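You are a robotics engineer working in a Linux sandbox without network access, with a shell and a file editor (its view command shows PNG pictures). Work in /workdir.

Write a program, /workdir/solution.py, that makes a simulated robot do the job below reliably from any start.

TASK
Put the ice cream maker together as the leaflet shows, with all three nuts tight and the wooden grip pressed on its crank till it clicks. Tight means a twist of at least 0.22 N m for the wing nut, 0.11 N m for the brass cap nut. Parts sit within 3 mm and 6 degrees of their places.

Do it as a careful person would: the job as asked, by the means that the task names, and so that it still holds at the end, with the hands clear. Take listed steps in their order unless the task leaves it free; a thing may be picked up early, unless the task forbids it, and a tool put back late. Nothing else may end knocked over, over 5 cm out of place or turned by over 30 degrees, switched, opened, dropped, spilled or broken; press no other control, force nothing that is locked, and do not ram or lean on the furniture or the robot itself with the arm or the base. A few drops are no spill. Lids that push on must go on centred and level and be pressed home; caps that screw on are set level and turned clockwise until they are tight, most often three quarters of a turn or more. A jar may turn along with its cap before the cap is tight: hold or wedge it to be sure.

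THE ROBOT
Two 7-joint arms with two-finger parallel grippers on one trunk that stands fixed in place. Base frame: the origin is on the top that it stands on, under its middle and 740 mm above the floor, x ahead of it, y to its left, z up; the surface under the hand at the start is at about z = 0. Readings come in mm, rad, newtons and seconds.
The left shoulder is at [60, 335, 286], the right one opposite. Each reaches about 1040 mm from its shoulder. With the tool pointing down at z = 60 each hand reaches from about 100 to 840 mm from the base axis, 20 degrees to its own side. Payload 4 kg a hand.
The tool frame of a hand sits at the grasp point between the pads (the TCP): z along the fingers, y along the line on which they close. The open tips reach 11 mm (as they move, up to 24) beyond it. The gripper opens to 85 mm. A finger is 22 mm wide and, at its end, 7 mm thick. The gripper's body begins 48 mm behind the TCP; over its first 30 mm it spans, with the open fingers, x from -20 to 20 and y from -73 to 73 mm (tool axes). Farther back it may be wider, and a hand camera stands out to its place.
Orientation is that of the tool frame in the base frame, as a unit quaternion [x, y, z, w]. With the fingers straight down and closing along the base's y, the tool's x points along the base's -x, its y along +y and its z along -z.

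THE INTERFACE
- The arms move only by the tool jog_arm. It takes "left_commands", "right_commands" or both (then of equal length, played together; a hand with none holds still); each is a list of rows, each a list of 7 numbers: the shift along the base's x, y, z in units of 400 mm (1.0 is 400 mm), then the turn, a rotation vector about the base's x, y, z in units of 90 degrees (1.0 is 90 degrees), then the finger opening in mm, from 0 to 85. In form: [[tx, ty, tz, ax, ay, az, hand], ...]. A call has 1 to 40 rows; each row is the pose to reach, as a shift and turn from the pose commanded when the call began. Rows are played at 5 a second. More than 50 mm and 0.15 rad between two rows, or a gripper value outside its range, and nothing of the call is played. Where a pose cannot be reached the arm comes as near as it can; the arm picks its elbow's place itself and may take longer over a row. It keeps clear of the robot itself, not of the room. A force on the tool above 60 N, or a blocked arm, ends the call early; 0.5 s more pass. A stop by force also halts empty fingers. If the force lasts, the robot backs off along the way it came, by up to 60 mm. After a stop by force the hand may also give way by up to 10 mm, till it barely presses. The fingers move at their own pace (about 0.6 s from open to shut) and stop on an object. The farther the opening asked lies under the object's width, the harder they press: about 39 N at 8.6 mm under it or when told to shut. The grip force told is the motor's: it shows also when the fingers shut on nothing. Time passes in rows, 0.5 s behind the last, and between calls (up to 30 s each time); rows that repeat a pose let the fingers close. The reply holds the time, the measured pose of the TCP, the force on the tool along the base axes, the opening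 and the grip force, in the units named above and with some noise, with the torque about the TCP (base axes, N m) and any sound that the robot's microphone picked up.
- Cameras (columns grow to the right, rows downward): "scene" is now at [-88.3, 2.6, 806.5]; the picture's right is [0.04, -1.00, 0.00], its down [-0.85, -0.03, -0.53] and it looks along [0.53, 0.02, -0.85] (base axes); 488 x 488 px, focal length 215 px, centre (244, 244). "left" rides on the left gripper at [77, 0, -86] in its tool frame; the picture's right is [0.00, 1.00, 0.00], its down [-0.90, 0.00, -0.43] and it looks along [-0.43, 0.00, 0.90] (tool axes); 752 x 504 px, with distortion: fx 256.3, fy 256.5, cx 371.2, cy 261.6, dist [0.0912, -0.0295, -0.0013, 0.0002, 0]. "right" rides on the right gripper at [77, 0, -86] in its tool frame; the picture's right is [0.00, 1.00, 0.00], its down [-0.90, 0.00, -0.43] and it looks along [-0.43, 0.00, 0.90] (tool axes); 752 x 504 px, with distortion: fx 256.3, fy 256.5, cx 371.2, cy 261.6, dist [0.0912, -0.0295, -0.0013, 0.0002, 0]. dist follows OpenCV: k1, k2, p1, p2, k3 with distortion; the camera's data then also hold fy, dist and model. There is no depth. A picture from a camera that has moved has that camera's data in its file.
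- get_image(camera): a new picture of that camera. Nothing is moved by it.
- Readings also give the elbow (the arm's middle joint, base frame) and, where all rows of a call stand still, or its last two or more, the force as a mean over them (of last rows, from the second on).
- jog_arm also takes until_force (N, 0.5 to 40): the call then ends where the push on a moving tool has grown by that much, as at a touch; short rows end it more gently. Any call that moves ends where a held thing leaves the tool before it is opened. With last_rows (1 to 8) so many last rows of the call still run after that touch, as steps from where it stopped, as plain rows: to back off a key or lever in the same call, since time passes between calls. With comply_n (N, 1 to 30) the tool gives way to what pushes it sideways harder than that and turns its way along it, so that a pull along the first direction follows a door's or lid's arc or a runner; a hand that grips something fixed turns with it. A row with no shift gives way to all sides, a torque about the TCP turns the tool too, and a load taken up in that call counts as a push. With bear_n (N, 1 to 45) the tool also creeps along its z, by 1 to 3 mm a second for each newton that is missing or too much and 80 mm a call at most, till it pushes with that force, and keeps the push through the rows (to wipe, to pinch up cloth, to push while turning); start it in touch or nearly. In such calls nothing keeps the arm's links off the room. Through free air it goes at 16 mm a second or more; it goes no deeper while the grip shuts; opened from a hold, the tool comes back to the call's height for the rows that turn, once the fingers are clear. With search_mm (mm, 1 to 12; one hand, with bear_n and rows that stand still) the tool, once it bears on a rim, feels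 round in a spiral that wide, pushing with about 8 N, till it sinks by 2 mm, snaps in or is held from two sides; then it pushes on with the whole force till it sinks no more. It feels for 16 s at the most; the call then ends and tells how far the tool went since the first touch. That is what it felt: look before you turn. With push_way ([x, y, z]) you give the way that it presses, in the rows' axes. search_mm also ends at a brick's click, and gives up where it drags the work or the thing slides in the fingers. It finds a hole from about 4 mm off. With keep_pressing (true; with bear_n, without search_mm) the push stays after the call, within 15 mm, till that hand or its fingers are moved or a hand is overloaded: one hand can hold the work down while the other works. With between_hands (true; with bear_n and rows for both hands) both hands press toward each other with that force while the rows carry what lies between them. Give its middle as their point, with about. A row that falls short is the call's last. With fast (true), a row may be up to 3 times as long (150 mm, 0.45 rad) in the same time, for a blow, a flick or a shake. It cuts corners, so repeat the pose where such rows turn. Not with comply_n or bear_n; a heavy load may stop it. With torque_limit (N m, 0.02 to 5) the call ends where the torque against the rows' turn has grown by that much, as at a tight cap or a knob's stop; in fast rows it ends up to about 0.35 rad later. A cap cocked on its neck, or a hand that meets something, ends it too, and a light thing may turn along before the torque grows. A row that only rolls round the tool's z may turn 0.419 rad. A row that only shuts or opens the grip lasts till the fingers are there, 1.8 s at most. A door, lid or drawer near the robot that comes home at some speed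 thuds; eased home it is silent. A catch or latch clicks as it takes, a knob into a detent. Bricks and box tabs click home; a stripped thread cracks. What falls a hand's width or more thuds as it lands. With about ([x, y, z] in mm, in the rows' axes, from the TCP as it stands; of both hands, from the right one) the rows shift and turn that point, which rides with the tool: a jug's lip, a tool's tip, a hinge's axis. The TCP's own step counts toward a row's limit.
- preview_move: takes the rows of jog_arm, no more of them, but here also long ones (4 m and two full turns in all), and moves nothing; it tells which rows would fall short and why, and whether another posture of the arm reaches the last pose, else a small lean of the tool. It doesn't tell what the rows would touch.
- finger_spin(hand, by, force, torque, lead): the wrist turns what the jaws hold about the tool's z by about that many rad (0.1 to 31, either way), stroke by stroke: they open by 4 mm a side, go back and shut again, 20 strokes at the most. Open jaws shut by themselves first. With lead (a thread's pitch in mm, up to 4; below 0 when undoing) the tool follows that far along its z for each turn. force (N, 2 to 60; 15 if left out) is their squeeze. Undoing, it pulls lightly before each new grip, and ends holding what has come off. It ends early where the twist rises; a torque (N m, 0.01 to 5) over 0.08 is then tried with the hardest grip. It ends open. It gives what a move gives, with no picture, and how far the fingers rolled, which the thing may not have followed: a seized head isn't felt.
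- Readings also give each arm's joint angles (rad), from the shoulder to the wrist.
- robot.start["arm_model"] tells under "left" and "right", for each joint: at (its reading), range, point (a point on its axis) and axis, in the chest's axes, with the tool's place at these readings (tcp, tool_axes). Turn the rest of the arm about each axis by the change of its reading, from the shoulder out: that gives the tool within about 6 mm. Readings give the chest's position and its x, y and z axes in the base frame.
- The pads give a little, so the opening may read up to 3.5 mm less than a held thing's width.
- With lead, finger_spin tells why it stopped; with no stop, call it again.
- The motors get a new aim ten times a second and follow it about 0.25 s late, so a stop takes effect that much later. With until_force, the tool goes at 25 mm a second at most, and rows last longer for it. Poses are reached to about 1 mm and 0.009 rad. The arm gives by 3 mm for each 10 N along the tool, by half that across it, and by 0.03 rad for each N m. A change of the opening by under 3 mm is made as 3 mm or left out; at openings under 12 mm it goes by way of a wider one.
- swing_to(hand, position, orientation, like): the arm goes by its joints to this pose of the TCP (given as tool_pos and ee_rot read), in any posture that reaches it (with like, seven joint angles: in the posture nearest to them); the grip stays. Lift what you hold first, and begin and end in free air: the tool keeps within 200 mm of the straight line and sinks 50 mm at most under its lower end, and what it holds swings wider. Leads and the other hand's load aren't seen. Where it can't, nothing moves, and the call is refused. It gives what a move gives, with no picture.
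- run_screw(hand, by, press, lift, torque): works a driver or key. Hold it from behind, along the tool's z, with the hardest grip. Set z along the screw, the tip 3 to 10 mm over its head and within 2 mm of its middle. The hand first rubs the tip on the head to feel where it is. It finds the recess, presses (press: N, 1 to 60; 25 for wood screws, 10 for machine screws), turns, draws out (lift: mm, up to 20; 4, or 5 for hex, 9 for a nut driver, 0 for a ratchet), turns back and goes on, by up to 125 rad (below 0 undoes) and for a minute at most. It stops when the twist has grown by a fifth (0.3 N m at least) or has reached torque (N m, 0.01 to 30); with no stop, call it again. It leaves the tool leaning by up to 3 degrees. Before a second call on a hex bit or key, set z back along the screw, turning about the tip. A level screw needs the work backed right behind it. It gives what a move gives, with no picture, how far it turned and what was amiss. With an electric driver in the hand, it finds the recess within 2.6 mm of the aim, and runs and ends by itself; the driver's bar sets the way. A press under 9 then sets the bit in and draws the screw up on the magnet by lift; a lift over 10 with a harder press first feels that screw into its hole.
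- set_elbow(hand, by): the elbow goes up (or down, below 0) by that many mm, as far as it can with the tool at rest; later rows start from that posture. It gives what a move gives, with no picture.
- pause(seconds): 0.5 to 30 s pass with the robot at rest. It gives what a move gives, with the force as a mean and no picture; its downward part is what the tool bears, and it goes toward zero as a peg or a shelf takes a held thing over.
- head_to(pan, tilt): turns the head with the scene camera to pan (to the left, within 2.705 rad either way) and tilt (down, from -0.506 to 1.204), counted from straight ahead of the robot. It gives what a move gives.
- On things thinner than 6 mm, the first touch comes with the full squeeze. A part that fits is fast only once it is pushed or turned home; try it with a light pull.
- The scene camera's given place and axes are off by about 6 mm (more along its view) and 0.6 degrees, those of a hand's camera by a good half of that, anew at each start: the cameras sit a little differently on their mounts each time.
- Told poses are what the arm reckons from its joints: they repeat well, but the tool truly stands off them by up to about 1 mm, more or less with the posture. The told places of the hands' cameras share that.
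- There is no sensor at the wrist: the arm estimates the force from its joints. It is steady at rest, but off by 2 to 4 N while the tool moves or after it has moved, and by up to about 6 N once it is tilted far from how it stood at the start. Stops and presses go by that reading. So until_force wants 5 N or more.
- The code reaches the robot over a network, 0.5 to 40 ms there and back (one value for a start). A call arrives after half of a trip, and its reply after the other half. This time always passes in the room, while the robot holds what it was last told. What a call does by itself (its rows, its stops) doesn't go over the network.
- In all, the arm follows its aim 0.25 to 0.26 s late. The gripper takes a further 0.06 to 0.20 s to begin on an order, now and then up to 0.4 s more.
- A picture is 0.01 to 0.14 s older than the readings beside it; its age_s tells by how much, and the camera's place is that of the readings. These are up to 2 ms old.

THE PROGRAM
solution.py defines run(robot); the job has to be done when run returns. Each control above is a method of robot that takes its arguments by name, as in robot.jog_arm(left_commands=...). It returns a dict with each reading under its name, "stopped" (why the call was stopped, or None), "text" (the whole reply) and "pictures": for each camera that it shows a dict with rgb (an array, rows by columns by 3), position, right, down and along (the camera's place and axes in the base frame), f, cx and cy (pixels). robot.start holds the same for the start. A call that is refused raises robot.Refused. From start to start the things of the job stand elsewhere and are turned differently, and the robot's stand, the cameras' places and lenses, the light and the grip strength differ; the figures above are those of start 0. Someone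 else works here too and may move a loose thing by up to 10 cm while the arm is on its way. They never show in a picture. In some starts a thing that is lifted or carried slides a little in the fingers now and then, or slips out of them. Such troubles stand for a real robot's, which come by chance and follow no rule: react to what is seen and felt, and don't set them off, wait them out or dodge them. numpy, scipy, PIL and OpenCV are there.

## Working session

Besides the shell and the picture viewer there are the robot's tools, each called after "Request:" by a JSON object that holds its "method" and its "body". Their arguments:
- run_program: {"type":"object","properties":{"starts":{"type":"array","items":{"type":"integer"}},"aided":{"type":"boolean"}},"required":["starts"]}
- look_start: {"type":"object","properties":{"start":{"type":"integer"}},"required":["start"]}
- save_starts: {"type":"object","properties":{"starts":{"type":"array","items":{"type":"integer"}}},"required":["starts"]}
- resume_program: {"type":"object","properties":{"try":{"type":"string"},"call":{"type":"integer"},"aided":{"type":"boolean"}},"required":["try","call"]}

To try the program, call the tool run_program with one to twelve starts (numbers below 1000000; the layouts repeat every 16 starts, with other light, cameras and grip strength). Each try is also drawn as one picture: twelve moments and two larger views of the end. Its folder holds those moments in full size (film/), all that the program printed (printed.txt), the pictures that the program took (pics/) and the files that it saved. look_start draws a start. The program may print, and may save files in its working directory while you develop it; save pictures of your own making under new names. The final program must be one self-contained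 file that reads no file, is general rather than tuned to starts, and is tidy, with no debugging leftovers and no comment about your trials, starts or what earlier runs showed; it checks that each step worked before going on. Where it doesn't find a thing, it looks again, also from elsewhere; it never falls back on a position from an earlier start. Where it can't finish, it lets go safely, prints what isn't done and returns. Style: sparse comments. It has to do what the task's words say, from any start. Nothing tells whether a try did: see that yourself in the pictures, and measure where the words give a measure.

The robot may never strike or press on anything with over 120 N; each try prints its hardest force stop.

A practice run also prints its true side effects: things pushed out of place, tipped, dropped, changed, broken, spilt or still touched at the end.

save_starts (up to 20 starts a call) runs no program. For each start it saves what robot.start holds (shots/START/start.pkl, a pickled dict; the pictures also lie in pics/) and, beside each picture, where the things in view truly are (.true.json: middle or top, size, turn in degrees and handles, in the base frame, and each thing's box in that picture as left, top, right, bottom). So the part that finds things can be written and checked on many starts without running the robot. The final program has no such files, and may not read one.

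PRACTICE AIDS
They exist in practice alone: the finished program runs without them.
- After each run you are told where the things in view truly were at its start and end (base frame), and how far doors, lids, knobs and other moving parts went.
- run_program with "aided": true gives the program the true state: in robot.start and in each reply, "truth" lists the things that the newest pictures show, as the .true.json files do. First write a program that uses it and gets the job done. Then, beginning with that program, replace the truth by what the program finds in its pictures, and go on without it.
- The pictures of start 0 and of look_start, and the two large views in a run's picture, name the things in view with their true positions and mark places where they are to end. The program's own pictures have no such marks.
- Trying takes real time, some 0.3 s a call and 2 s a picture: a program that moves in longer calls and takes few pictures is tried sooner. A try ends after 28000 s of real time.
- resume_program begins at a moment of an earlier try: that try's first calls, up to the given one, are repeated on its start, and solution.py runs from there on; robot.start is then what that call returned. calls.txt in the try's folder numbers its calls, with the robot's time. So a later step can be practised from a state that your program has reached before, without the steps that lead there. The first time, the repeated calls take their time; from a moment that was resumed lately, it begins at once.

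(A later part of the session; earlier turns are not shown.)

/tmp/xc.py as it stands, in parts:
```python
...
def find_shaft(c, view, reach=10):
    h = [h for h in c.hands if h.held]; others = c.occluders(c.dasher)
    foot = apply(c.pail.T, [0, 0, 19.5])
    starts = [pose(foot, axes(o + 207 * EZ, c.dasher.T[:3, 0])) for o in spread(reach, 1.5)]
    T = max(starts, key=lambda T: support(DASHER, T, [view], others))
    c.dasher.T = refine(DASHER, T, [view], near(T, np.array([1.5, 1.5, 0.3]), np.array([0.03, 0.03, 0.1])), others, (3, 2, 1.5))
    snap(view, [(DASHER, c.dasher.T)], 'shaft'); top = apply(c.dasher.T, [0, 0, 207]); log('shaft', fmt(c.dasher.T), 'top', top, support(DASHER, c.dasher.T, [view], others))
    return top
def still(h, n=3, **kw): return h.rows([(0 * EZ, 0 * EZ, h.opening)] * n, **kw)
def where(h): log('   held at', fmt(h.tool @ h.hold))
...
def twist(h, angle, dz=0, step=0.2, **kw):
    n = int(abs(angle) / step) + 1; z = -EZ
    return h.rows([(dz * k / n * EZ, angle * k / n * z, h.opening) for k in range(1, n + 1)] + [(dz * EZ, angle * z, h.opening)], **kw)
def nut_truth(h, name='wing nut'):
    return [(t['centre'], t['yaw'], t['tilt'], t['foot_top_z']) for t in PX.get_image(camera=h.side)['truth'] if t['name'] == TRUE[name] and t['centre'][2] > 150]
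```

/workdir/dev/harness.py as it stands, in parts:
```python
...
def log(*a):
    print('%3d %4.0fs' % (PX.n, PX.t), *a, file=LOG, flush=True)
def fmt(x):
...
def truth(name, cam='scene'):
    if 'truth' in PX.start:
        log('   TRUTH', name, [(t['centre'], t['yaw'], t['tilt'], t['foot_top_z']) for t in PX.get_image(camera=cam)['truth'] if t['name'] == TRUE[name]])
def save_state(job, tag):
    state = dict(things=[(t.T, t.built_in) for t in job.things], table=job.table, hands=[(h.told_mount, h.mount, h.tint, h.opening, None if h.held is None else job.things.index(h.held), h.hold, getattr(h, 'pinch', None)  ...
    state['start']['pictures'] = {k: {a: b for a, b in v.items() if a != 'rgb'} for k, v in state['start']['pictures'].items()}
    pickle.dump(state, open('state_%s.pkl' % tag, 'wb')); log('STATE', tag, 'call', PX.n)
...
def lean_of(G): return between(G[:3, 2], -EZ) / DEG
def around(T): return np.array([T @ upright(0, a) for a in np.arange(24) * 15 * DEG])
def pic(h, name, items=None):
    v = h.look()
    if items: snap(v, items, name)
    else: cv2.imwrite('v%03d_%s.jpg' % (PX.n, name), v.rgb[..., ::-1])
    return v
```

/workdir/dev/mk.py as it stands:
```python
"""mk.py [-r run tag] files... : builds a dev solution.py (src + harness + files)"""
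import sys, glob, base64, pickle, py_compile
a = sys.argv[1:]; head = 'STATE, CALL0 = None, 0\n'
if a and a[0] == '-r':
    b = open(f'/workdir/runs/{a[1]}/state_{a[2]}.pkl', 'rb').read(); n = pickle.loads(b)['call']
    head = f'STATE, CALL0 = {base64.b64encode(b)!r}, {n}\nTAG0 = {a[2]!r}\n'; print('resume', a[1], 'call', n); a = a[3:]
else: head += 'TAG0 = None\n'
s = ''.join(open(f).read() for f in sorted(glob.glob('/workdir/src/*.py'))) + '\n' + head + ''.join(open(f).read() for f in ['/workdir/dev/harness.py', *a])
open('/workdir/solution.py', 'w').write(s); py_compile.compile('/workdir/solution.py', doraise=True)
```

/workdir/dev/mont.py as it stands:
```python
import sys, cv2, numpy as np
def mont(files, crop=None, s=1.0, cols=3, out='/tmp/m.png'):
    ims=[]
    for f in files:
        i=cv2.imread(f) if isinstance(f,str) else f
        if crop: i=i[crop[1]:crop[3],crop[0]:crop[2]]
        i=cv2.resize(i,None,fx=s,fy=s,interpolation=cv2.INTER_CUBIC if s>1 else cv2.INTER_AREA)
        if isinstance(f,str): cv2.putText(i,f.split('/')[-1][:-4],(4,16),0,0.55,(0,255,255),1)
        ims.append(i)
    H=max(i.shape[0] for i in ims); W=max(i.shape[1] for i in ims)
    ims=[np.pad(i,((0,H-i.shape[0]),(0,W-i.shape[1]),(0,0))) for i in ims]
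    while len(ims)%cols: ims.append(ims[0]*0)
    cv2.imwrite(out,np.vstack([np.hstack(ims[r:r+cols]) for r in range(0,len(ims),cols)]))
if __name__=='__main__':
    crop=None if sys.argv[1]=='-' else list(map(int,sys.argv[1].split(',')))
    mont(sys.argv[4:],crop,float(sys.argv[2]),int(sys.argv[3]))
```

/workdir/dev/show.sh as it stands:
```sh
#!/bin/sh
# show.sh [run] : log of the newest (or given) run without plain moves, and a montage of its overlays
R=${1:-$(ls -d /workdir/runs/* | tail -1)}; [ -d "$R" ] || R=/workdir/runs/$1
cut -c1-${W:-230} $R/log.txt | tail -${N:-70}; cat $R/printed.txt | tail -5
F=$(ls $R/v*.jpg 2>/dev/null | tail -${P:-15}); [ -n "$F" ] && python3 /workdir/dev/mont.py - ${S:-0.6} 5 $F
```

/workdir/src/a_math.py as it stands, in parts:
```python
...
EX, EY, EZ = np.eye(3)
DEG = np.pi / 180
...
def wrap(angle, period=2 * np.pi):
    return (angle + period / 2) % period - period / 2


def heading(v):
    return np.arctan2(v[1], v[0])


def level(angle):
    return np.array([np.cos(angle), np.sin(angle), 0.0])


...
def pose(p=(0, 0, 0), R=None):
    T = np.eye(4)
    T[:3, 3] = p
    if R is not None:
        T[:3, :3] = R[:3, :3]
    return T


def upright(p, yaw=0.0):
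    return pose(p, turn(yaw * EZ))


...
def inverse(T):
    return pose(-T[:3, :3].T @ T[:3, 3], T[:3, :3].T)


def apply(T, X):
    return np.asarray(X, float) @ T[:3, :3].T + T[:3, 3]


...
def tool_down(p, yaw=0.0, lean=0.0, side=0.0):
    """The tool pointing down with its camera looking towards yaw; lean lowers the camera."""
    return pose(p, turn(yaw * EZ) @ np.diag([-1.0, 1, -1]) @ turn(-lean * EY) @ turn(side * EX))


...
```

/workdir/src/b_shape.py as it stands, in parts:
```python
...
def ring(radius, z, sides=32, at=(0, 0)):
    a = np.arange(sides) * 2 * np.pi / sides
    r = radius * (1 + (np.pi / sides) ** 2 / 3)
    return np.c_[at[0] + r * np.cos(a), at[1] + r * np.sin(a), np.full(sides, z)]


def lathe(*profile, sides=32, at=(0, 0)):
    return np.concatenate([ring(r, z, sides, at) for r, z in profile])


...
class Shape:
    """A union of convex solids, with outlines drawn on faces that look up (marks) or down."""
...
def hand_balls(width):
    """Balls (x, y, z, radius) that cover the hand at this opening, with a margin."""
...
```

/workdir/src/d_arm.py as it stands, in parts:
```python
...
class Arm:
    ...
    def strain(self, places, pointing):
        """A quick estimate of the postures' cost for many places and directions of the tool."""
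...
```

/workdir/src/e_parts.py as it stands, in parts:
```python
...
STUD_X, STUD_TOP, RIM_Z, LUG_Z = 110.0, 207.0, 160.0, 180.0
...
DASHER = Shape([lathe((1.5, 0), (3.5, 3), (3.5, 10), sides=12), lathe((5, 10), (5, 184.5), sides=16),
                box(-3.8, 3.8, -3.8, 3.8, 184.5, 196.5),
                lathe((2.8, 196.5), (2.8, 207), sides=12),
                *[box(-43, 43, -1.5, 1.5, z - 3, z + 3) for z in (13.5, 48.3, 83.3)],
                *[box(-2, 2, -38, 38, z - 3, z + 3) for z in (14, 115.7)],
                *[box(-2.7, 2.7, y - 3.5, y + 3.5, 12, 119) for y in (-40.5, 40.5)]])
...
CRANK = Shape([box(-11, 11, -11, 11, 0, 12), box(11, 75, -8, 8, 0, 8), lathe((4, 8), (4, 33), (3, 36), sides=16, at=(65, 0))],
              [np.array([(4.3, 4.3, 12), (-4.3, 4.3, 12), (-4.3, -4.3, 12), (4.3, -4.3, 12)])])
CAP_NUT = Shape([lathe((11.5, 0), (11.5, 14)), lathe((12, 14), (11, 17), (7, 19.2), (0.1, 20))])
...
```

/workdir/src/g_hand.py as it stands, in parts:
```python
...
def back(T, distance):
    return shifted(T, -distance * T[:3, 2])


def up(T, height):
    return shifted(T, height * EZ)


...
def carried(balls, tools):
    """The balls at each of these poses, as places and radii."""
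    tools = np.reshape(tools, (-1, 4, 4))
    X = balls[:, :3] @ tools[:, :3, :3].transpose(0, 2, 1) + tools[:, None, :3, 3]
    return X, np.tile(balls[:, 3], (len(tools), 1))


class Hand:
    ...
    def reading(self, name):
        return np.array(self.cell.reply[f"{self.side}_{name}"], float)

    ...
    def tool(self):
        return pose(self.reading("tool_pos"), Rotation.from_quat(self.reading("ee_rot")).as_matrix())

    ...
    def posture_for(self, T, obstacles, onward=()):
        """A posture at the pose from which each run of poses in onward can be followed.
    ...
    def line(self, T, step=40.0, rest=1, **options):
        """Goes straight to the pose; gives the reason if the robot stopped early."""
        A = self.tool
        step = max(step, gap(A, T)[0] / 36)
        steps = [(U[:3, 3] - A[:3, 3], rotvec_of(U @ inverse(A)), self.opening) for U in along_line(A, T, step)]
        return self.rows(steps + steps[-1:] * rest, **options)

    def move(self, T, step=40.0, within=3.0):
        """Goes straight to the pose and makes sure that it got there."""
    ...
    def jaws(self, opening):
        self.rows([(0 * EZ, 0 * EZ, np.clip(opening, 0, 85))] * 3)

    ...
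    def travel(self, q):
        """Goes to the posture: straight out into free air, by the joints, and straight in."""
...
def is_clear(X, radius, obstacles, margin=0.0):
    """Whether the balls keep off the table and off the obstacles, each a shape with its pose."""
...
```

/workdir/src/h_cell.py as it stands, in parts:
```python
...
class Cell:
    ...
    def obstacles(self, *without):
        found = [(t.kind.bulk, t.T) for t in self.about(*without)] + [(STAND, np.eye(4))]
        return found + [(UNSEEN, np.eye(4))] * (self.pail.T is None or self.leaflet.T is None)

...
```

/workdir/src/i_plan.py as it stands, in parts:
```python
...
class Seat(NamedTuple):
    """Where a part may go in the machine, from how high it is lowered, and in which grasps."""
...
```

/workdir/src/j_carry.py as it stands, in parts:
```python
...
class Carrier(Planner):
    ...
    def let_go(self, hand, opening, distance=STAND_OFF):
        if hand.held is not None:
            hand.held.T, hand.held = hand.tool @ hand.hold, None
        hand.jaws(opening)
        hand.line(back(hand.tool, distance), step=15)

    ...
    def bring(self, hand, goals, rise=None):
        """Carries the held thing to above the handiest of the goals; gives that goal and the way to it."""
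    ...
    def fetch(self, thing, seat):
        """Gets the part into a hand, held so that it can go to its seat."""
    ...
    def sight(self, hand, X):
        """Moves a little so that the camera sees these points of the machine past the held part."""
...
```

```bash
cd /workdir; W=700 dev/show.sh | sed 's/np.float64//g'
```

```text
335  661s pause -0.248 [0.13, 0.02, 0.09] ment: [0.13, 0.02, 0.09] | right_width: 49.6 | right_grasp_force: 0.1 | right_joint angles: [-0.731, 0.531, -1.393, 1.922, 0.56, 1.18, -0.248] | right_elbow: [208.1, -475.9, 652.0] | chest position: [0.0, -0.0, 285.7] | chest axes: [[1.0, 0.0, 0.0], [0.0, 1.0, 0.0], [0.0, 0.0, 1.0]] | head pan, tilt: [0.0, 1.052]
336  663s pause -0.248 [0.13, 0.02, 0.11] 
337  664s pause -0.248 [0.13, 0.01, 0.11] 
338  665s still -0.248 [0.12, 0.02, 0.1]
339  666s still -0.248 [0.14, 0.02, 0.1]
340  666s still -0.248 [0.12, 0.01, 0.11]
356  682s [((-0.229), 0.1), ((-0.211), -0.08), ((-0.192), 0.08), ((-0.173), 0.07), ((-0.155), 0.09), ((-0.138), 0.16), ((-0.113), 0.09), ((-0.098), 0.07), ((-0.079), 0.07), ((-0.059), 0.16), ((-0.042), 0.06), ((-0.023), -0.01), ((-0.003), -0.01), ((0.003), 0.06), ((0.023), 0.14), ((0.042), 0.23)]
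372  696s [((0.024), 0.11), ((0.009), 0.09), ((-0.01), 0.01), ((-0.026), -0.01), ((-0.044), 0.15), ((-0.059), 0.01), ((-0.079), -0.03), ((-0.096), 0.07), ((-0.112), 0.13), ((-0.134), -0.08), ((-0.15), -0.22), ((-0.169), 0.03), ((-0.185), 0.05), ((-0.202), 0.07), ((-0.22), 0.34), ((-0.237), 0.11)]
376  708s      jog_arm r {'torque_limit': 0.45} [388.5, -247.9, 224.7] F [-2.4, -5.0, 1.5] Mz 0.04 w 16.3  
377  708s stroke 0 m0 -0.06 f0 [-1.6 -0.1  1.4] [([389.0, -248.0, 210.0], -144.0, 0, [198.0, 222.0])] q7 -0.185
382  722s      jog_arm r {'torque_limit': 0.45} [388.4, -247.9, 224.4] F [-2.1, -3.7, 1.2] Mz 0.09 w 16.3  
383  722s stroke 1 m0 -0.02 f0 [ 1.6 -1.9  0. ] [([389.0, -248.0, 209.0], 36.0, 0, [197.0, 221.0])] q7 -0.11
388  737s      jog_arm r {'torque_limit': 0.45} [388.6, -247.6, 223.5] F [-3.0, -4.6, 1.4] Mz 0.01 w 16.8  
389  737s stroke 2 m0 -0.05 f0 [0.5 0.1 0.3] [([389.0, -248.0, 208.0], -144.0, 0, [196.0, 220.0])] q7 -0.147
394  750s      jog_arm r {'torque_limit': 0.45} [389.0, -247.5, 222.5] F [-0.7, -1.3, 0.7] Mz 0.06 w 16.3  
395  750s stroke 3 m0 0.08 f0 [-1.8  0.5  0.7] [([389.0, -248.0, 208.0], 36.0, 0, [196.0, 220.0])] q7 -0.136
400  763s      jog_arm r {'torque_limit': 0.45} [389.1, -247.3, 222.3] F [0.2, -0.6, -0.2] Mz 0.0 w 16.3  
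401  763s stroke 4 m0 0.1 f0 [-0.7 -0.3  0.9] [([389.0, -248.0, 207.0], -144.0, 0, [195.0, 219.0])] q7 -0.134
406  776s      jog_arm r {'torque_limit': 0.45} [388.9, -247.7, 221.5] F [0.3, -1.2, -0.3] Mz 0.12 w 16.3  
407  776s stroke 5 m0 0.17 f0 [-0.3  0.4  0.4] [([389.0, -248.0, 206.0], 36.0, 0, [194.0, 218.0])] q7 -0.133
412  789s      jog_arm r {'torque_limit': 0.45} [388.6, -247.6, 221.3] F [-3.2, -4.6, 1.6] Mz 0.09 w 16.3  
413  789s stroke 6 m0 -0.04 f0 [ 2.  -1.9  0. ] [([389.0, -248.0, 206.0], -144.0, 0, [194.0, 218.0])] q7 -0.148
415  794s STATE nut_6 call 415
418  804s      jog_arm r {'torque_limit': 0.45} [389.0, -247.4, 220.0] F [-0.8, -1.3, 0.5] Mz 0.24 w 16.3  
419  804s stroke 7 m0 -0.05 f0 [-1.5  0.2 -0.4] [([389.0, -248.0, 205.0], 36.0, 0, [193.0, 217.0])] q7 -0.131
421  808s STATE nut_7 call 421
424  815s      jog_arm r {'torque_limit': 0.45} [389.3, -247.5, 220.0] F [0.3, -1.5, -0.6] Mz -0.17 w 16.8 row 11 (right hand): the torque grew by the amount asked; the commanded pose is now the measured one 
425  815s stroke 8 m0 -0.06 f0 [-0.1 -2.8 -0.7] [([389.0, -248.0, 205.0], -46.0, 0, [193.0, 217.0])] q7 1.117
425  815s STATE nut_stop call 425
427  816s step 0 -48.15767446964968 [0.35, -0.09, 0.22] [([389.0, -248.0, 205.0], -46.0, 0, [193.0, 217.0])] []
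429  817s step 1 -50.92669012374323 [0.24, -0.04, 0.22] [([389.0, -248.0, 205.0], -48.0, 0, [193.0, 217.0])] []
431  818s step 2 -53.89911533727019 [0.3, -0.23, 0.46] [([389.0, -248.0, 205.0], -50.0, 0, [193.0, 217.0])] []
433  819s step 3 -56.461755896501025 [0.08, -0.36, 0.46] [([389.0, -248.0, 205.0], -52.0, 0, [193.0, 217.0])] []
435  820s step 4 -59.333488849331914 [0.2, 0.0, 0.34] [([389.0, -248.0, 205.0], -52.0, 0, [193.0, 217.0])] []
437  821s step 5 -62.67446406582735 [0.19, -0.07, 0.39] [([389.0, -248.0, 205.0], -53.0, 0, [193.0, 217.0])] []
439  822s step 6 -65.34650717080372 [0.28, -0.28, 0.35] [([389.0, -248.0, 205.0], -53.0, 0, [193.0, 217.0])] []
441  823s step 7 -68.39734050830582 [0.05, 0.11, 0.33] [([389.0, -248.0, 205.0], -53.0, 0, [193.0, 217.0])] []
443  824s step 8 -71.19531725059274 [-0.1, -0.01, 0.22] [([389.0, -248.0, 205.0], -53.0, 0, [193.0, 217.0])] []
445  824s step 9 -74.15246101496334 [0.13, -0.08, 0.35] [([389.0, -248.0, 205.0], -53.0, 0, [193.0, 217.0])] []
```

```bash
cd /workdir; cat > /tmp/x14.py <<'EOF'
def said(c): return c.reply['text'].split('head pan, tilt:')[1][14:].replace('\n', ' | ')[:300]
def go(c):
    h = c.hands[1]; h.held = None
    for k in range(26):
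        twist(h, 0.07); log('step', k, round(heading(-h.tool[:3, 0]) / DEG, 1), h.reading('moment').round(2).tolist(), h.reading('wrist_force'), h.width, h.reading('grasp_force'), nut_truth(h), said(c))
        if k % 5 == 4: pic(h, 'k%d' % k)
EOF
python3 dev/mk.py -r 026_start26 nut_stop /tmp/xc.py /tmp/x14.py
```

```text
resume 026_start26 call 425
```

Request:
{"method": "resume_program", "body": {"try": "026_start26", "call": 425, "aided": true}}

```text
start 26: the program ran to its end; ended at 844 s after 62 calls; force stops 0; side effects: ic wing0 is still touched; picture: runs/027_start26/film.png
truly, at the start (base frame, mm): ice cream pail middle [311.0, -170.0, 104.0], turned 135.0 degrees; cream can middle [135.0, -48.0, 78.0], turned 133.0 degrees; dasher middle [330.0, 24.0, 32.0], turned 75.0 degrees; can lid middle [498.0, -294.0, 21.0], turned 135.0 degrees; cross frame middle [674.0, -339.0, 29.0], turned 44.0 degrees; crank arm middle [569.0, -234.0, 26.0], turned 135.0 degrees; wing nut middle [721.0, -374.0, 8.0], turned 110.0 degrees; wing nut middle [655.0, -130.0, 16.0], turned 25.0 degrees; brass cap nut middle [534.0, -43.0, 10.0], turned -162.0 degrees; crank grip middle [717.0, -167.0, 16.0], turned 45.0 degrees; ice cream maker leaflet middle [370.0, -550.0, 133.0], turned 139.0 degrees
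truly, at the end (base frame, mm): ice cream pail middle [382.0, -136.0, 104.0], turned 93.0 degrees; cream can middle [381.0, -134.0, 89.0], turned -136.0 degrees; dasher middle [382.0, -135.0, 124.0], turned -161.0 degrees; can lid middle [382.0, -136.0, 166.0], turned -162.0 degrees; cross frame middle [382.0, -137.0, 193.0], turned 93.0 degrees; crank arm middle [569.0, -234.0, 26.0], turned 135.0 degrees; wing nut middle [387.0, -246.0, 205.0], turned -116.0 degrees; wing nut middle [655.0, -130.0, 16.0], turned 25.0 degrees; brass cap nut middle [534.0, -43.0, 10.0], turned -162.0 degrees; crank grip middle [717.0, -167.0, 16.0], turned 45.0 degrees; ice cream parts board middle [590.0, -272.0, 9.0], turned 135.0 degrees; ice cream maker leaflet middle [370.0, -550.0, 133.0], turned 139.0 degrees
```

```bash
cd /workdir; W=300 dev/show.sh | sed 's/np.float64//g'
```

```text
427  816s step 0 -49.4 [0.42, -0.03, 0.15] [-0.6 -3.3  0.2] 16.8 43.8 [([389.0, -248.0, 205.0], -47.0, 0, [193.0, 217.0])] 
429  817s step 1 -53.1 [0.31, -0.01, 0.23] [-0.1 -1.4  1.2] 16.8 44.1 [([389.0, -248.0, 205.0], -50.0, 0, [193.0, 217.0])] 
431  818s step 2 -57.1 [0.26, -0.13, 0.53] [-0.6 -0.8 -0.9] 17.2 44.5 [([389.0, -248.0, 205.0], -52.0, 0, [193.0, 217.0])] 
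433  819s step 3 -61.3 [-0.02, -0.24, 0.35] [-0.3  0.4 -0.2] 17.7 43.8 [([389.0, -248.0, 205.0], -53.0, 0, [193.0, 217.0])] 
435  820s step 4 -65.3 [0.12, -0.13, 0.32] [0.  2.3 0.7] 17.7 44.4 [([389.0, -248.0, 205.0], -53.0, 0, [193.0, 217.0])] 
439  821s step 5 -69.4 [0.18, 0.08, 0.24] [ 0.6 -0.2  0.6] 18.0 43.7 [([389.0, -248.0, 205.0], -53.0, 0, [193.0, 217.0])] 
441  822s step 6 -73.7 [0.11, 0.11, 0.19] [ 0.7 -0.9  0.1] 18.0 44.2 [([389.0, -248.0, 205.0], -53.0, 0, [193.0, 217.0])] 
443  823s step 7 -77.5 [0.11, 0.01, 0.23] [-1.  -0.6 -0.1] 18.0 43.8 [([389.0, -248.0, 205.0], -53.0, 0, [193.0, 217.0])] 
445  824s step 8 -81.8 [0.21, 0.06, 0.13] [ 0.7 -1.2  0.2] 18.0 43.7 [([389.0, -248.0, 205.0], -53.0, 0, [193.0, 217.0])] 
447  825s step 9 -85.2 [0.3, 0.07, 0.57] [-0.1 -2.6  2.2] 17.7 43.7 [([389.0, -248.0, 205.0], -54.0, 0, [193.0, 217.0])] 
451  827s step 10 -88.9 [-0.09, -0.11, 0.63] [ 0.  -0.7  0.2] 17.7 43.8 [([389.0, -248.0, 205.0], -57.0, 0, [193.0, 217.0])] 
453  828s step 11 -93.0 [0.37, 0.06, 0.68] [ 0.2 -2.9  2.6] 18.0 43.8 [([389.0, -248.0, 205.0], -61.0, 0, [193.0, 217.0])] 
455  829s step 12 -97.0 [0.45, 0.11, 0.63] [-0.8 -2.1  0.7] 18.0 43.7 [([389.0, -248.0, 205.0], -65.0, 0, [193.0, 217.0])] 
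457  830s step 13 -101.0 [-0.11, -0.07, 0.59] [-2.9 -0.6 -0.2] 18.0 43.9 [([388.0, -249.0, 205.0], -69.0, 0, [193.0, 217.0])] 
459  831s step 14 -104.5 [0.2, 0.18, 0.78] [-6.1 -3.9  2.2] 18.0 43.3 [([387.0, -249.0, 205.0], -72.0, 0, [193.0, 217.0])] 
463  833s step 15 -109.0 [0.57, 0.1, 0.87] [-2.6 -1.3  2.6] 18.0 43.2 [([388.0, -248.0, 205.0], -77.0, 0, [193.0, 217.0])] 
465  834s step 16 -112.7 [0.52, -0.01, 0.62] [-5.5 -2.9  1.4] 18.0 43.6 [([387.0, -248.0, 205.0], -80.0, 0, [193.0, 217.0])] 
467  835s step 17 -117.1 [0.19, -0.1, 0.66] [-7.8 -2.   1.7] 18.0 43.1 [([386.0, -247.0, 205.0], -84.0, 0, [193.0, 217.0])] 
469  836s step 18 -121.0 [0.12, -0.11, 0.4] [-6.2  0.1  0. ] 18.0 43.3 [([388.0, -247.0, 205.0], -89.0, 0, [193.0, 217.0])] 
471  837s step 19 -124.7 [0.55, -0.25, 0.72] [-8.  -1.8  2.6] 18.0 43.8 [([386.0, -247.0, 205.0], -92.0, 0, [193.0, 217.0])] 
475  838s step 20 -128.7 [0.27, -0.06, 0.69] [-8.2  1.1  2.6] 18.0 43.7 [([387.0, -247.0, 205.0], -96.0, 0, [193.0, 217.0])] 
477  839s step 21 -133.0 [0.11, -0.35, 0.73] [-5.9 -0.9  1.7] 18.0 43.7 [([387.0, -247.0, 205.0], -101.0, 0, [193.0, 217.0])] 
479  840s step 22 -137.2 [0.2, -0.03, 0.58] [-5.8  1.9  0.7] 18.0 44.5 [([387.0, -246.0, 205.0], -105.0, 0, [193.0, 217.0])] 
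481  842s step 23 -141.0 [0.2, -0.24, 0.6] [-6.3  2.1 -0.1] 18.0 44.0 [([388.0, -246.0, 205.0], -109.0, 0, [193.0, 217.0])] 
483  842s step 24 -145.1 [0.34, -0.19, 0.61] [-6.   1.4  1.7] 18.0 43.4 [([388.0, -246.0, 205.0], -113.0, 0, [193.0, 217.0])] 
487  844s step 25 -148.6 [0.25, -0.27, 0.69] [-7.   2.8  1.2] 18.0 43.8 [([387.0, -246.0, 205.0], -116.0, 0, [193.0, 217.0])] 
```

View /tmp/m.png

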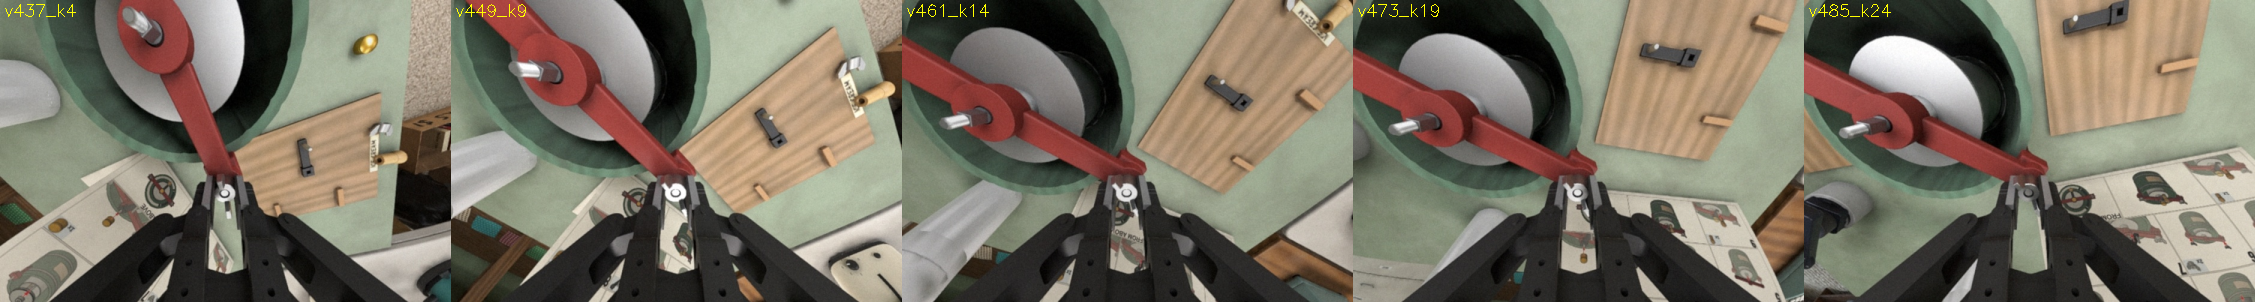

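```bash
cd /workdir
cat >> /tmp/xc.py <<'EOF'
def said(c): return c.reply['text'].split('head pan, tilt:')[1][14:].replace('\n', ' | ')[:300]
EOF
cat > /tmp/x15.py <<'EOF'
def go(c):
    h = c.hands[1]; h.held = None; h.jaws(50); h.line(up(h.tool, 60))
    nut = c.wing_nuts[0]; nut.T = c.pail.T @ upright([STUD_X, 0, 193]); nut.built_in = True
    yaw = heading(c.dasher.T[:3, 0])
    seat = Seat(np.array([upright(apply(c.pail.T, [0, 0, 204]), yaw + k * np.pi / 2) for k in range(4)]), 45, lambda G, p: lean_of(G) < 5 and p.width > 20)
    h = c.fetch(c.crank, seat); truth('crank', h.side)
    goal, way = c.bring(h, seat.poses, seat.rise); P0 = c.pail.T; save_state(c, 'crank_held')
    v = c.sight(h, apply(c.pail.T, ring(8, 215, 8))); goal = c.pail.T @ inverse(P0) @ goal
    cv2.imwrite('v%03d_full.jpg' % PX.n, v.rgb[..., ::-1])
    top = find_shaft(c, v, 3); truth('dasher')
    tool = goal @ inverse(h.hold)
    h.move(up(tool, 30), within=1); pic(h, 'above', [(CRANK, h.tool @ h.hold), (DASHER, c.dasher.T)]); truth('crank', h.side)
    h.line(up(tool, -4), step=1, until_force=6); where(h); truth('crank', h.side); pic(h, 'down', [(CRANK, h.tool @ h.hold), (DASHER, c.dasher.T)])
    still(h, 5, bear_n=8); where(h); truth('crank', h.side); truth('dasher')
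    save_state(c, 'crank_down')
    for a in (0.35, -0.35, -0.35, 0.35):
        twist(h, a); truth('crank', h.side); truth('dasher'); truth('lid')
EOF
python3 dev/mk.py -r 026_start26 nut_stop /tmp/xc.py /tmp/x15.py
```

```text
resume 026_start26 call 425
```

Request:
{"method": "resume_program", "body": {"try": "026_start26", "call": 425, "aided": true}}

```text
start 26: the program ran to its end; ended at 884 s after 60 calls; force stops 0; side effects: ic crank is still touched; picture: runs/028_start26/film.png
truly, at the start (base frame, mm): ice cream pail middle [311.0, -170.0, 104.0], turned 135.0 degrees; cream can middle [135.0, -48.0, 78.0], turned 133.0 degrees; dasher middle [330.0, 24.0, 32.0], turned 75.0 degrees; can lid middle [498.0, -294.0, 21.0], turned 135.0 degrees; cross frame middle [674.0, -339.0, 29.0], turned 44.0 degrees; crank arm middle [569.0, -234.0, 26.0], turned 135.0 degrees; wing nut middle [721.0, -374.0, 8.0], turned 110.0 degrees; wing nut middle [655.0, -130.0, 16.0], turned 25.0 degrees; brass cap nut middle [534.0, -43.0, 10.0], turned -162.0 degrees; crank grip middle [717.0, -167.0, 16.0], turned 45.0 degrees; ice cream maker leaflet middle [370.0, -550.0, 133.0], turned 139.0 degrees
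truly, at the end (base frame, mm): ice cream pail middle [312.0, -170.0, 104.0], turned 135.0 degrees; cream can middle [311.0, -170.0, 89.0], turned -94.0 degrees; dasher middle [312.0, -170.0, 123.0], turned -111.0 degrees; can lid middle [312.0, -171.0, 166.0], turned -120.0 degrees; cross frame middle [312.0, -171.0, 192.0], turned 135.0 degrees; crank arm middle [341.0, -185.0, 222.0], turned -29.0 degrees; wing nut middle [655.0, -130.0, 16.0], turned 25.0 degrees; brass cap nut middle [534.0, -43.0, 10.0], turned -162.0 degrees; crank grip middle [717.0, -167.0, 16.0], turned 45.0 degrees; ice cream parts board middle [590.0, -272.0, 9.0], turned 135.0 degrees; ice cream parts board middle [217.0, 113.0, 9.0], turned 135.0 degrees; ice cream maker leaflet middle [370.0, -550.0, 133.0], turned 139.0 degrees
```

```bash
cd /workdir; W=220 P=10 S=0.8 dev/show.sh
```

```text
434  829s study crank -> [1] [ 591.7 -257.6   10.7] z[-0.018  0.021  1.   ] yaw 135.0 like 0.86 
438  836s study crank -> [2] [ 591.1 -257.    10.2] z[ 0.003 -0.007  1.   ] yaw 134.8 like 0.87 0.76 
438  836s plan crank -> [5] right cost 0.9 lean 0/-0 pinch [0. 0. 7.] w22 at [ 0.   0.  19.6] final 
442  841s study crank -> [3] [ 591.2 -257.1    9.6] z[-0.001 -0.004  1.   ] yaw 134.9 like 0.85 0.76 0.79 
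442  841s pinpoint crank -> None [ 590.7 -256.7    8. ] z[ 0.    -0.002  1.   ] yaw 134.9 
444  846s      jog_arm r {'until_force': 8} [590.5, -256.4, 34.8] F [0.1, -2.0, 0.3] Mz 0.06 w 42.3  
448  850s check_hold -> . crank pinch at [ 0.4 -0.1 20.5] axis [ 0.005 -0.001 -1.   ] w 21.9 sup 0.86 
448  850s pick crank -> True  
449  850s    TRUTH crank [([568.0, -235.0, 76.0], 134.0, 0, [58.0, 94.0])]
452  862s STATE crank_held call 452
455  864s check_hold -> . crank pinch at [ 0.  -0.  20.6] axis [ 0.002 -0.001 -1.   ] w 21.9 sup 0.88 
455  864s pinpoint pail -> None [ 311.4 -169.5    0.2] z[ 0.004 -0.003  1.   ] yaw -44.9 
455  864s shaft [ 311.4 -169.5   19.7] z[ 0.007 -0.006  1.   ] yaw 60.8 top [ 312.8 -170.7  226.7] 0.6409631604580414
456  864s    TRUTH dasher [([312.0, -170.0, 123.0], -120.0, 0, [20.0, 227.0])]
462  869s    TRUTH crank [([340.0, -186.0, 253.0], -29.0, 0, [235.0, 271.0])]
463  877s      jog_arm r {'until_force': 6} [312.9, -169.9, 231.1] F [0.4, 0.0, 0.8] Mz -0.07 w 21.9 row 35 (right hand): the force on the tool changed by as much as was asked; 's line, as far along as the tool  
463  877s    held at [ 312.7 -170.   203.5] z[0.002 0.003 1.   ] yaw -29.2
464  877s    TRUTH crank [([340.0, -186.0, 222.0], -29.0, 0, [204.0, 240.0])]
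467  879s      jog_arm r {'bear_n': 8} [313.0, -169.7, 231.1] F [0.1, -1.7, 7.0] Mz 0.03 w 21.9  
467  879s    held at [ 312.9 -169.8  203.5] z[0.    0.001 1.   ] yaw -29.2
468  879s    TRUTH crank [([341.0, -186.0, 222.0], -29.0, 0, [204.0, 240.0])]
469  879s    TRUTH dasher [([312.0, -170.0, 123.0], -120.0, 0, [20.0, 227.0])]
469  879s STATE crank_down call 469
471  880s    TRUTH crank [([333.0, -194.0, 222.0], -49.0, 0, [204.0, 240.0])]
472  880s    TRUTH dasher [([312.0, -170.0, 123.0], -130.0, 0, [20.0, 227.0])]
473  880s    TRUTH lid [([312.0, -171.0, 166.0], -120.0, 0, [153.0, 179.0])]
475  882s    TRUTH crank [([341.0, -185.0, 222.0], -29.0, 0, [204.0, 240.0])]
476  882s    TRUTH dasher [([312.0, -170.0, 123.0], -123.0, 0, [20.0, 227.0])]
477  882s    TRUTH lid [([312.0, -171.0, 166.0], -120.0, 0, [153.0, 179.0])]
479  883s    TRUTH crank [([344.0, -175.0, 222.0], -9.0, 0, [204.0, 240.0])]
480  883s    TRUTH dasher [([312.0, -170.0, 123.0], -104.0, 0, [20.0, 227.0])]
481  883s    TRUTH lid [([312.0, -171.0, 166.0], -120.0, 0, [153.0, 179.0])]
483  884s    TRUTH crank [([341.0, -185.0, 222.0], -29.0, 0, [204.0, 240.0])]
484  884s    TRUTH dasher [([312.0, -170.0, 123.0], -111.0, 0, [20.0, 227.0])]
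485  884s    TRUTH lid [([312.0, -171.0, 166.0], -120.0, 0, [153.0, 179.0])]
```

View /tmp/m.png

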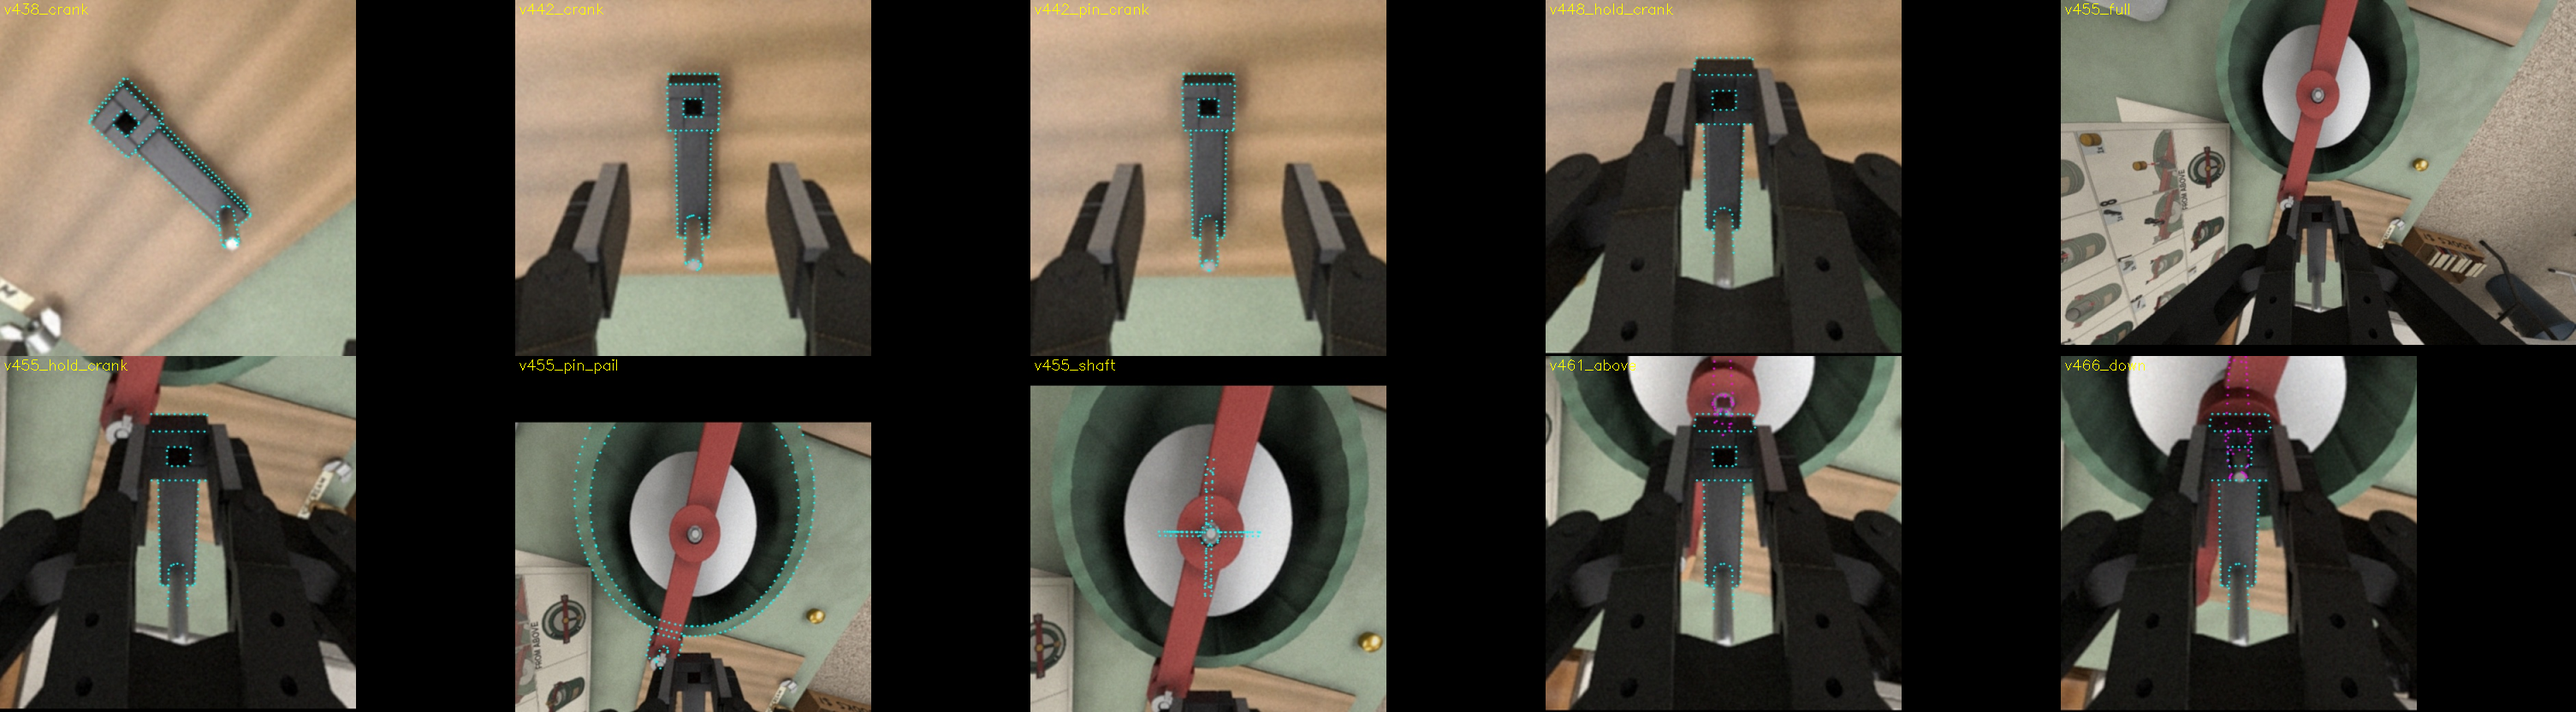

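```bash
cd /workdir; cat > /tmp/x16.py <<'EOF'
SWEEP = Shape([lathe((28, 214), (28, 240), sides=16), lathe((28, 235), (55, 255), (55, 320), sides=16), lathe((103, 315), (103, 420), sides=16)])
def braces(c, hand, yaws):
    out = []
    for yaw, aside, lean, flip in itertools.product(yaws, (0, -0.35, 0.35, -0.7, 0.7), (50, 60, 70, 80), (0, 1)):
        pin = apply(c.pail.T, 0 * EZ) + 65 * level(yaw) + 226 * EZ
        T = back(tool_down(pin, yaw + aside + np.pi * flip, (-1 if flip else 1) * -lean * DEG * -1 * (1 if flip else -1) * (-1 if flip else 1)), 16)
        if T[:3, 2] @ level(yaw) > 0: T = back(tool_down(pin, yaw + aside + np.pi * flip, (1 if flip else -1) * lean * DEG * -1), 16)
        cost = hand.arm.strain(T[None, :3, 3], T[None, :3, 2])[0] + aside ** 2 + (T[2, 0] < 0)
        if np.isfinite(cost) and T[:3, 2] @ level(yaw) < 0: out.append((cost, yaw, T))
    out.sort(key=lambda o: o[0])
    obs = c.obstacles(c.crank)
    for cost, yaw, T in out:
        if is_clear(*carried(hand_balls(30), [T, back(T, 40)]), [*obs, (SWEEP, c.pail.T)], 3):
            q = hand.posture_for(T, obs, ([back(T, 65)],))
            if q is not None: return cost, yaw, T, q
def go(c):
    h = c.hands[1]; b = h.other
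    cost, yaw, B, q = braces(c, b, np.arange(24) * 15 * DEG); log('brace', cost, yaw / DEG, fmt(B), q)
    twist(h, -wrap(yaw - heading((h.tool @ h.hold)[:3, 0]))); where(h)
    c.let_go(h, 42); c.crank.built_in = True; truth('crank'); truth('dasher')
    seat = Seat(around(c.pail.T @ pose([0, 0, 216])), 40, lambda G, p: lean_of(G) < 5)
    h = c.fetch(c.cap, seat); truth('cap nut', h.side)
    goal, way = c.bring(h, seat.poses, seat.rise); P0 = c.pail.T
    v = c.sight(h, apply(c.pail.T, ring(8, 225, 8))); goal = c.pail.T @ inverse(P0) @ goal
    tool = goal @ inverse(h.hold)
    h.move(up(tool, 20), within=1); truth('cap nut', h.side)
    b.travel(q[1]); b.jaws(30); v = pic(b, 'brace', [(CRANK, c.crank.T), (CAP_NUT, h.tool @ h.hold)])
    b.line(B, step=4, until_force=7); b.jaws(15); pic(b, 'brace2', [(CRANK, c.crank.T), (CAP_NUT, h.tool @ h.hold)])
    h.line(up(tool, -4), step=1, until_force=6); where(h); truth('cap nut', h.side); pic(b, 'brace3', [(CRANK, c.crank.T), (CAP_NUT, h.tool @ h.hold)])
    still(h, 5, bear_n=6); where(h); log(h.q)
    save_state(c, 'cap_on')
EOF
python3 dev/mk.py -r 028_start26 crank_down /tmp/xc.py /tmp/x16.py
```

```text
resume 028_start26 call 469
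```

Request:
{"method": "resume_program", "body": {"try": "028_start26", "call": 469, "aided": true}}

```text
start 26: the program ran to its end; ended at 950 s after 40 calls; force stops 0; side effects: ic nut is still touched; picture: runs/029_start26/film.png
truly, at the start (base frame, mm): ice cream pail middle [311.0, -170.0, 104.0], turned 135.0 degrees; cream can middle [135.0, -48.0, 78.0], turned 133.0 degrees; dasher middle [330.0, 24.0, 32.0], turned 75.0 degrees; can lid middle [498.0, -294.0, 21.0], turned 135.0 degrees; cross frame middle [674.0, -339.0, 29.0], turned 44.0 degrees; crank arm middle [569.0, -234.0, 26.0], turned 135.0 degrees; wing nut middle [721.0, -374.0, 8.0], turned 110.0 degrees; wing nut middle [655.0, -130.0, 16.0], turned 25.0 degrees; brass cap nut middle [534.0, -43.0, 10.0], turned -162.0 degrees; crank grip middle [717.0, -167.0, 16.0], turned 45.0 degrees; ice cream maker leaflet middle [370.0, -550.0, 133.0], turned 139.0 degrees
truly, at the end (base frame, mm): ice cream pail middle [312.0, -170.0, 104.0], turned 135.0 degrees; cream can middle [311.0, -170.0, 89.0], turned -94.0 degrees; dasher middle [312.0, -170.0, 123.0], turned 99.0 degrees; can lid middle [312.0, -171.0, 166.0], turned -120.0 degrees; cross frame middle [312.0, -171.0, 192.0], turned 135.0 degrees; crank arm middle [279.0, -172.0, 221.0], turned -177.0 degrees; wing nut middle [389.0, -248.0, 205.0], turned -46.0 degrees; wing nut middle [655.0, -130.0, 16.0], turned 25.0 degrees; brass cap nut middle [311.0, -170.0, 246.0], turned -44.0 degrees; crank grip middle [717.0, -167.0, 16.0], turned 45.0 degrees; ice cream maker leaflet middle [370.0, -550.0, 133.0], turned 139.0 degrees; ice cream parts board middle [590.0, -272.0, 9.0], turned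 135.0 degrees; ice cream parts board middle [217.0, 113.0, 9.0], turned 135.0 degrees
```

```bash
cd /workdir; W=220 P=10 S=0.7 dev/show.sh
```

```text
469    0s brace 3.016779223763249e-08 180.0 [ 230.6 -169.5  229. ] z[ 0.985 -0.    -0.174] yaw -0.0 [array([ 2.3,  1.1,  0.9,  1.6,  0.7,  1. , -2.2]), array([ 2.4,  1.1,  0.9,  1.5,  0.6,  1.2, -2.1])]
470  883s    held at [ 313.  -169.7  203.4] z[ 0.    -0.007  1.   ] yaw -179.9
473  887s    TRUTH crank [([279.0, -172.0, 221.0], -177.0, 2, [201.0, 241.0])]
474  887s    TRUTH dasher [([312.0, -170.0, 123.0], 99.0, 0, [20.0, 227.0])]
480  894s study cap nut -> [1] [533.3 -43.1   1.3] z[-0.014 -0.022  1.   ] yaw -177.7 like 0.78 
484  900s study cap nut -> [2] [534.  -43.7   2.1] z[-0.063  0.025  0.998] yaw -177.7 like 0.78 0.79 
484  900s plan cap nut -> [5] left cost 0.1 lean 0/-0 pinch [ 0.  0. 10.] w24 at [ 0.  0. 18.] final 
490  924s study cap nut -> [3] [533.8 -43.5   2.2] z[-0.052  0.021  0.998] yaw -177.7 like 0.79 0.80 0.80 
490  924s pinpoint cap nut -> None [532.6 -42.3   0. ] z[-0.001  0.001  1.   ] yaw -177.7 
494  930s      jog_arm l {'until_force': 8} [532.5, -42.4, 28.0] F [-0.3, -1.3, 0.7] Mz 0.04 w 43.5  
498  934s check_hold -> . cap nut pinch at [ 0.5  0.1 18.6] axis [-0.045  0.002 -0.999] w 23.6 sup 0.84 
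498  934s pick cap nut -> True  
499  934s    TRUTH cap nut [([533.0, -42.0, 60.0], -162.0, 0, [50.0, 70.0])]
505  946s check_hold -> . cap nut pinch at [ 0.5 -0.1 18.6] axis [-0.051  0.004 -0.999] w 23.6 sup 0.89 
505  946s pinpoint pail -> None [ 310.2 -170.3    0.1] z[ 0.004 -0.004  1.   ] yaw -44.9 
509  950s    TRUTH cap nut [([311.0, -170.0, 246.0], -44.0, 3, [235.0, 257.0])]
509  950s Traceback (most recent call last):
  File "solution.py", line 1839, in run
    try: go(c)
         ~~^^^
  File "solution.py", line 1923, in go
    b.travel(q[1]); b.jaws(30); v = pic(b, 'brace', [(CRANK, c.crank.T), (CAP_NUT, h.tool @ h.hold)])
    ~~~~~~~~^^^^^^
  File "solution.py", line 1195, in travel
    path = self.route(q, [*self.cell.obstacles(), self.other.as_obstacle()])
  File "solution.py", line 1117, in route
    raise Trouble(f"no free way for the {self.side} arm")
<run_path>.Trouble: no free way for the left arm
```

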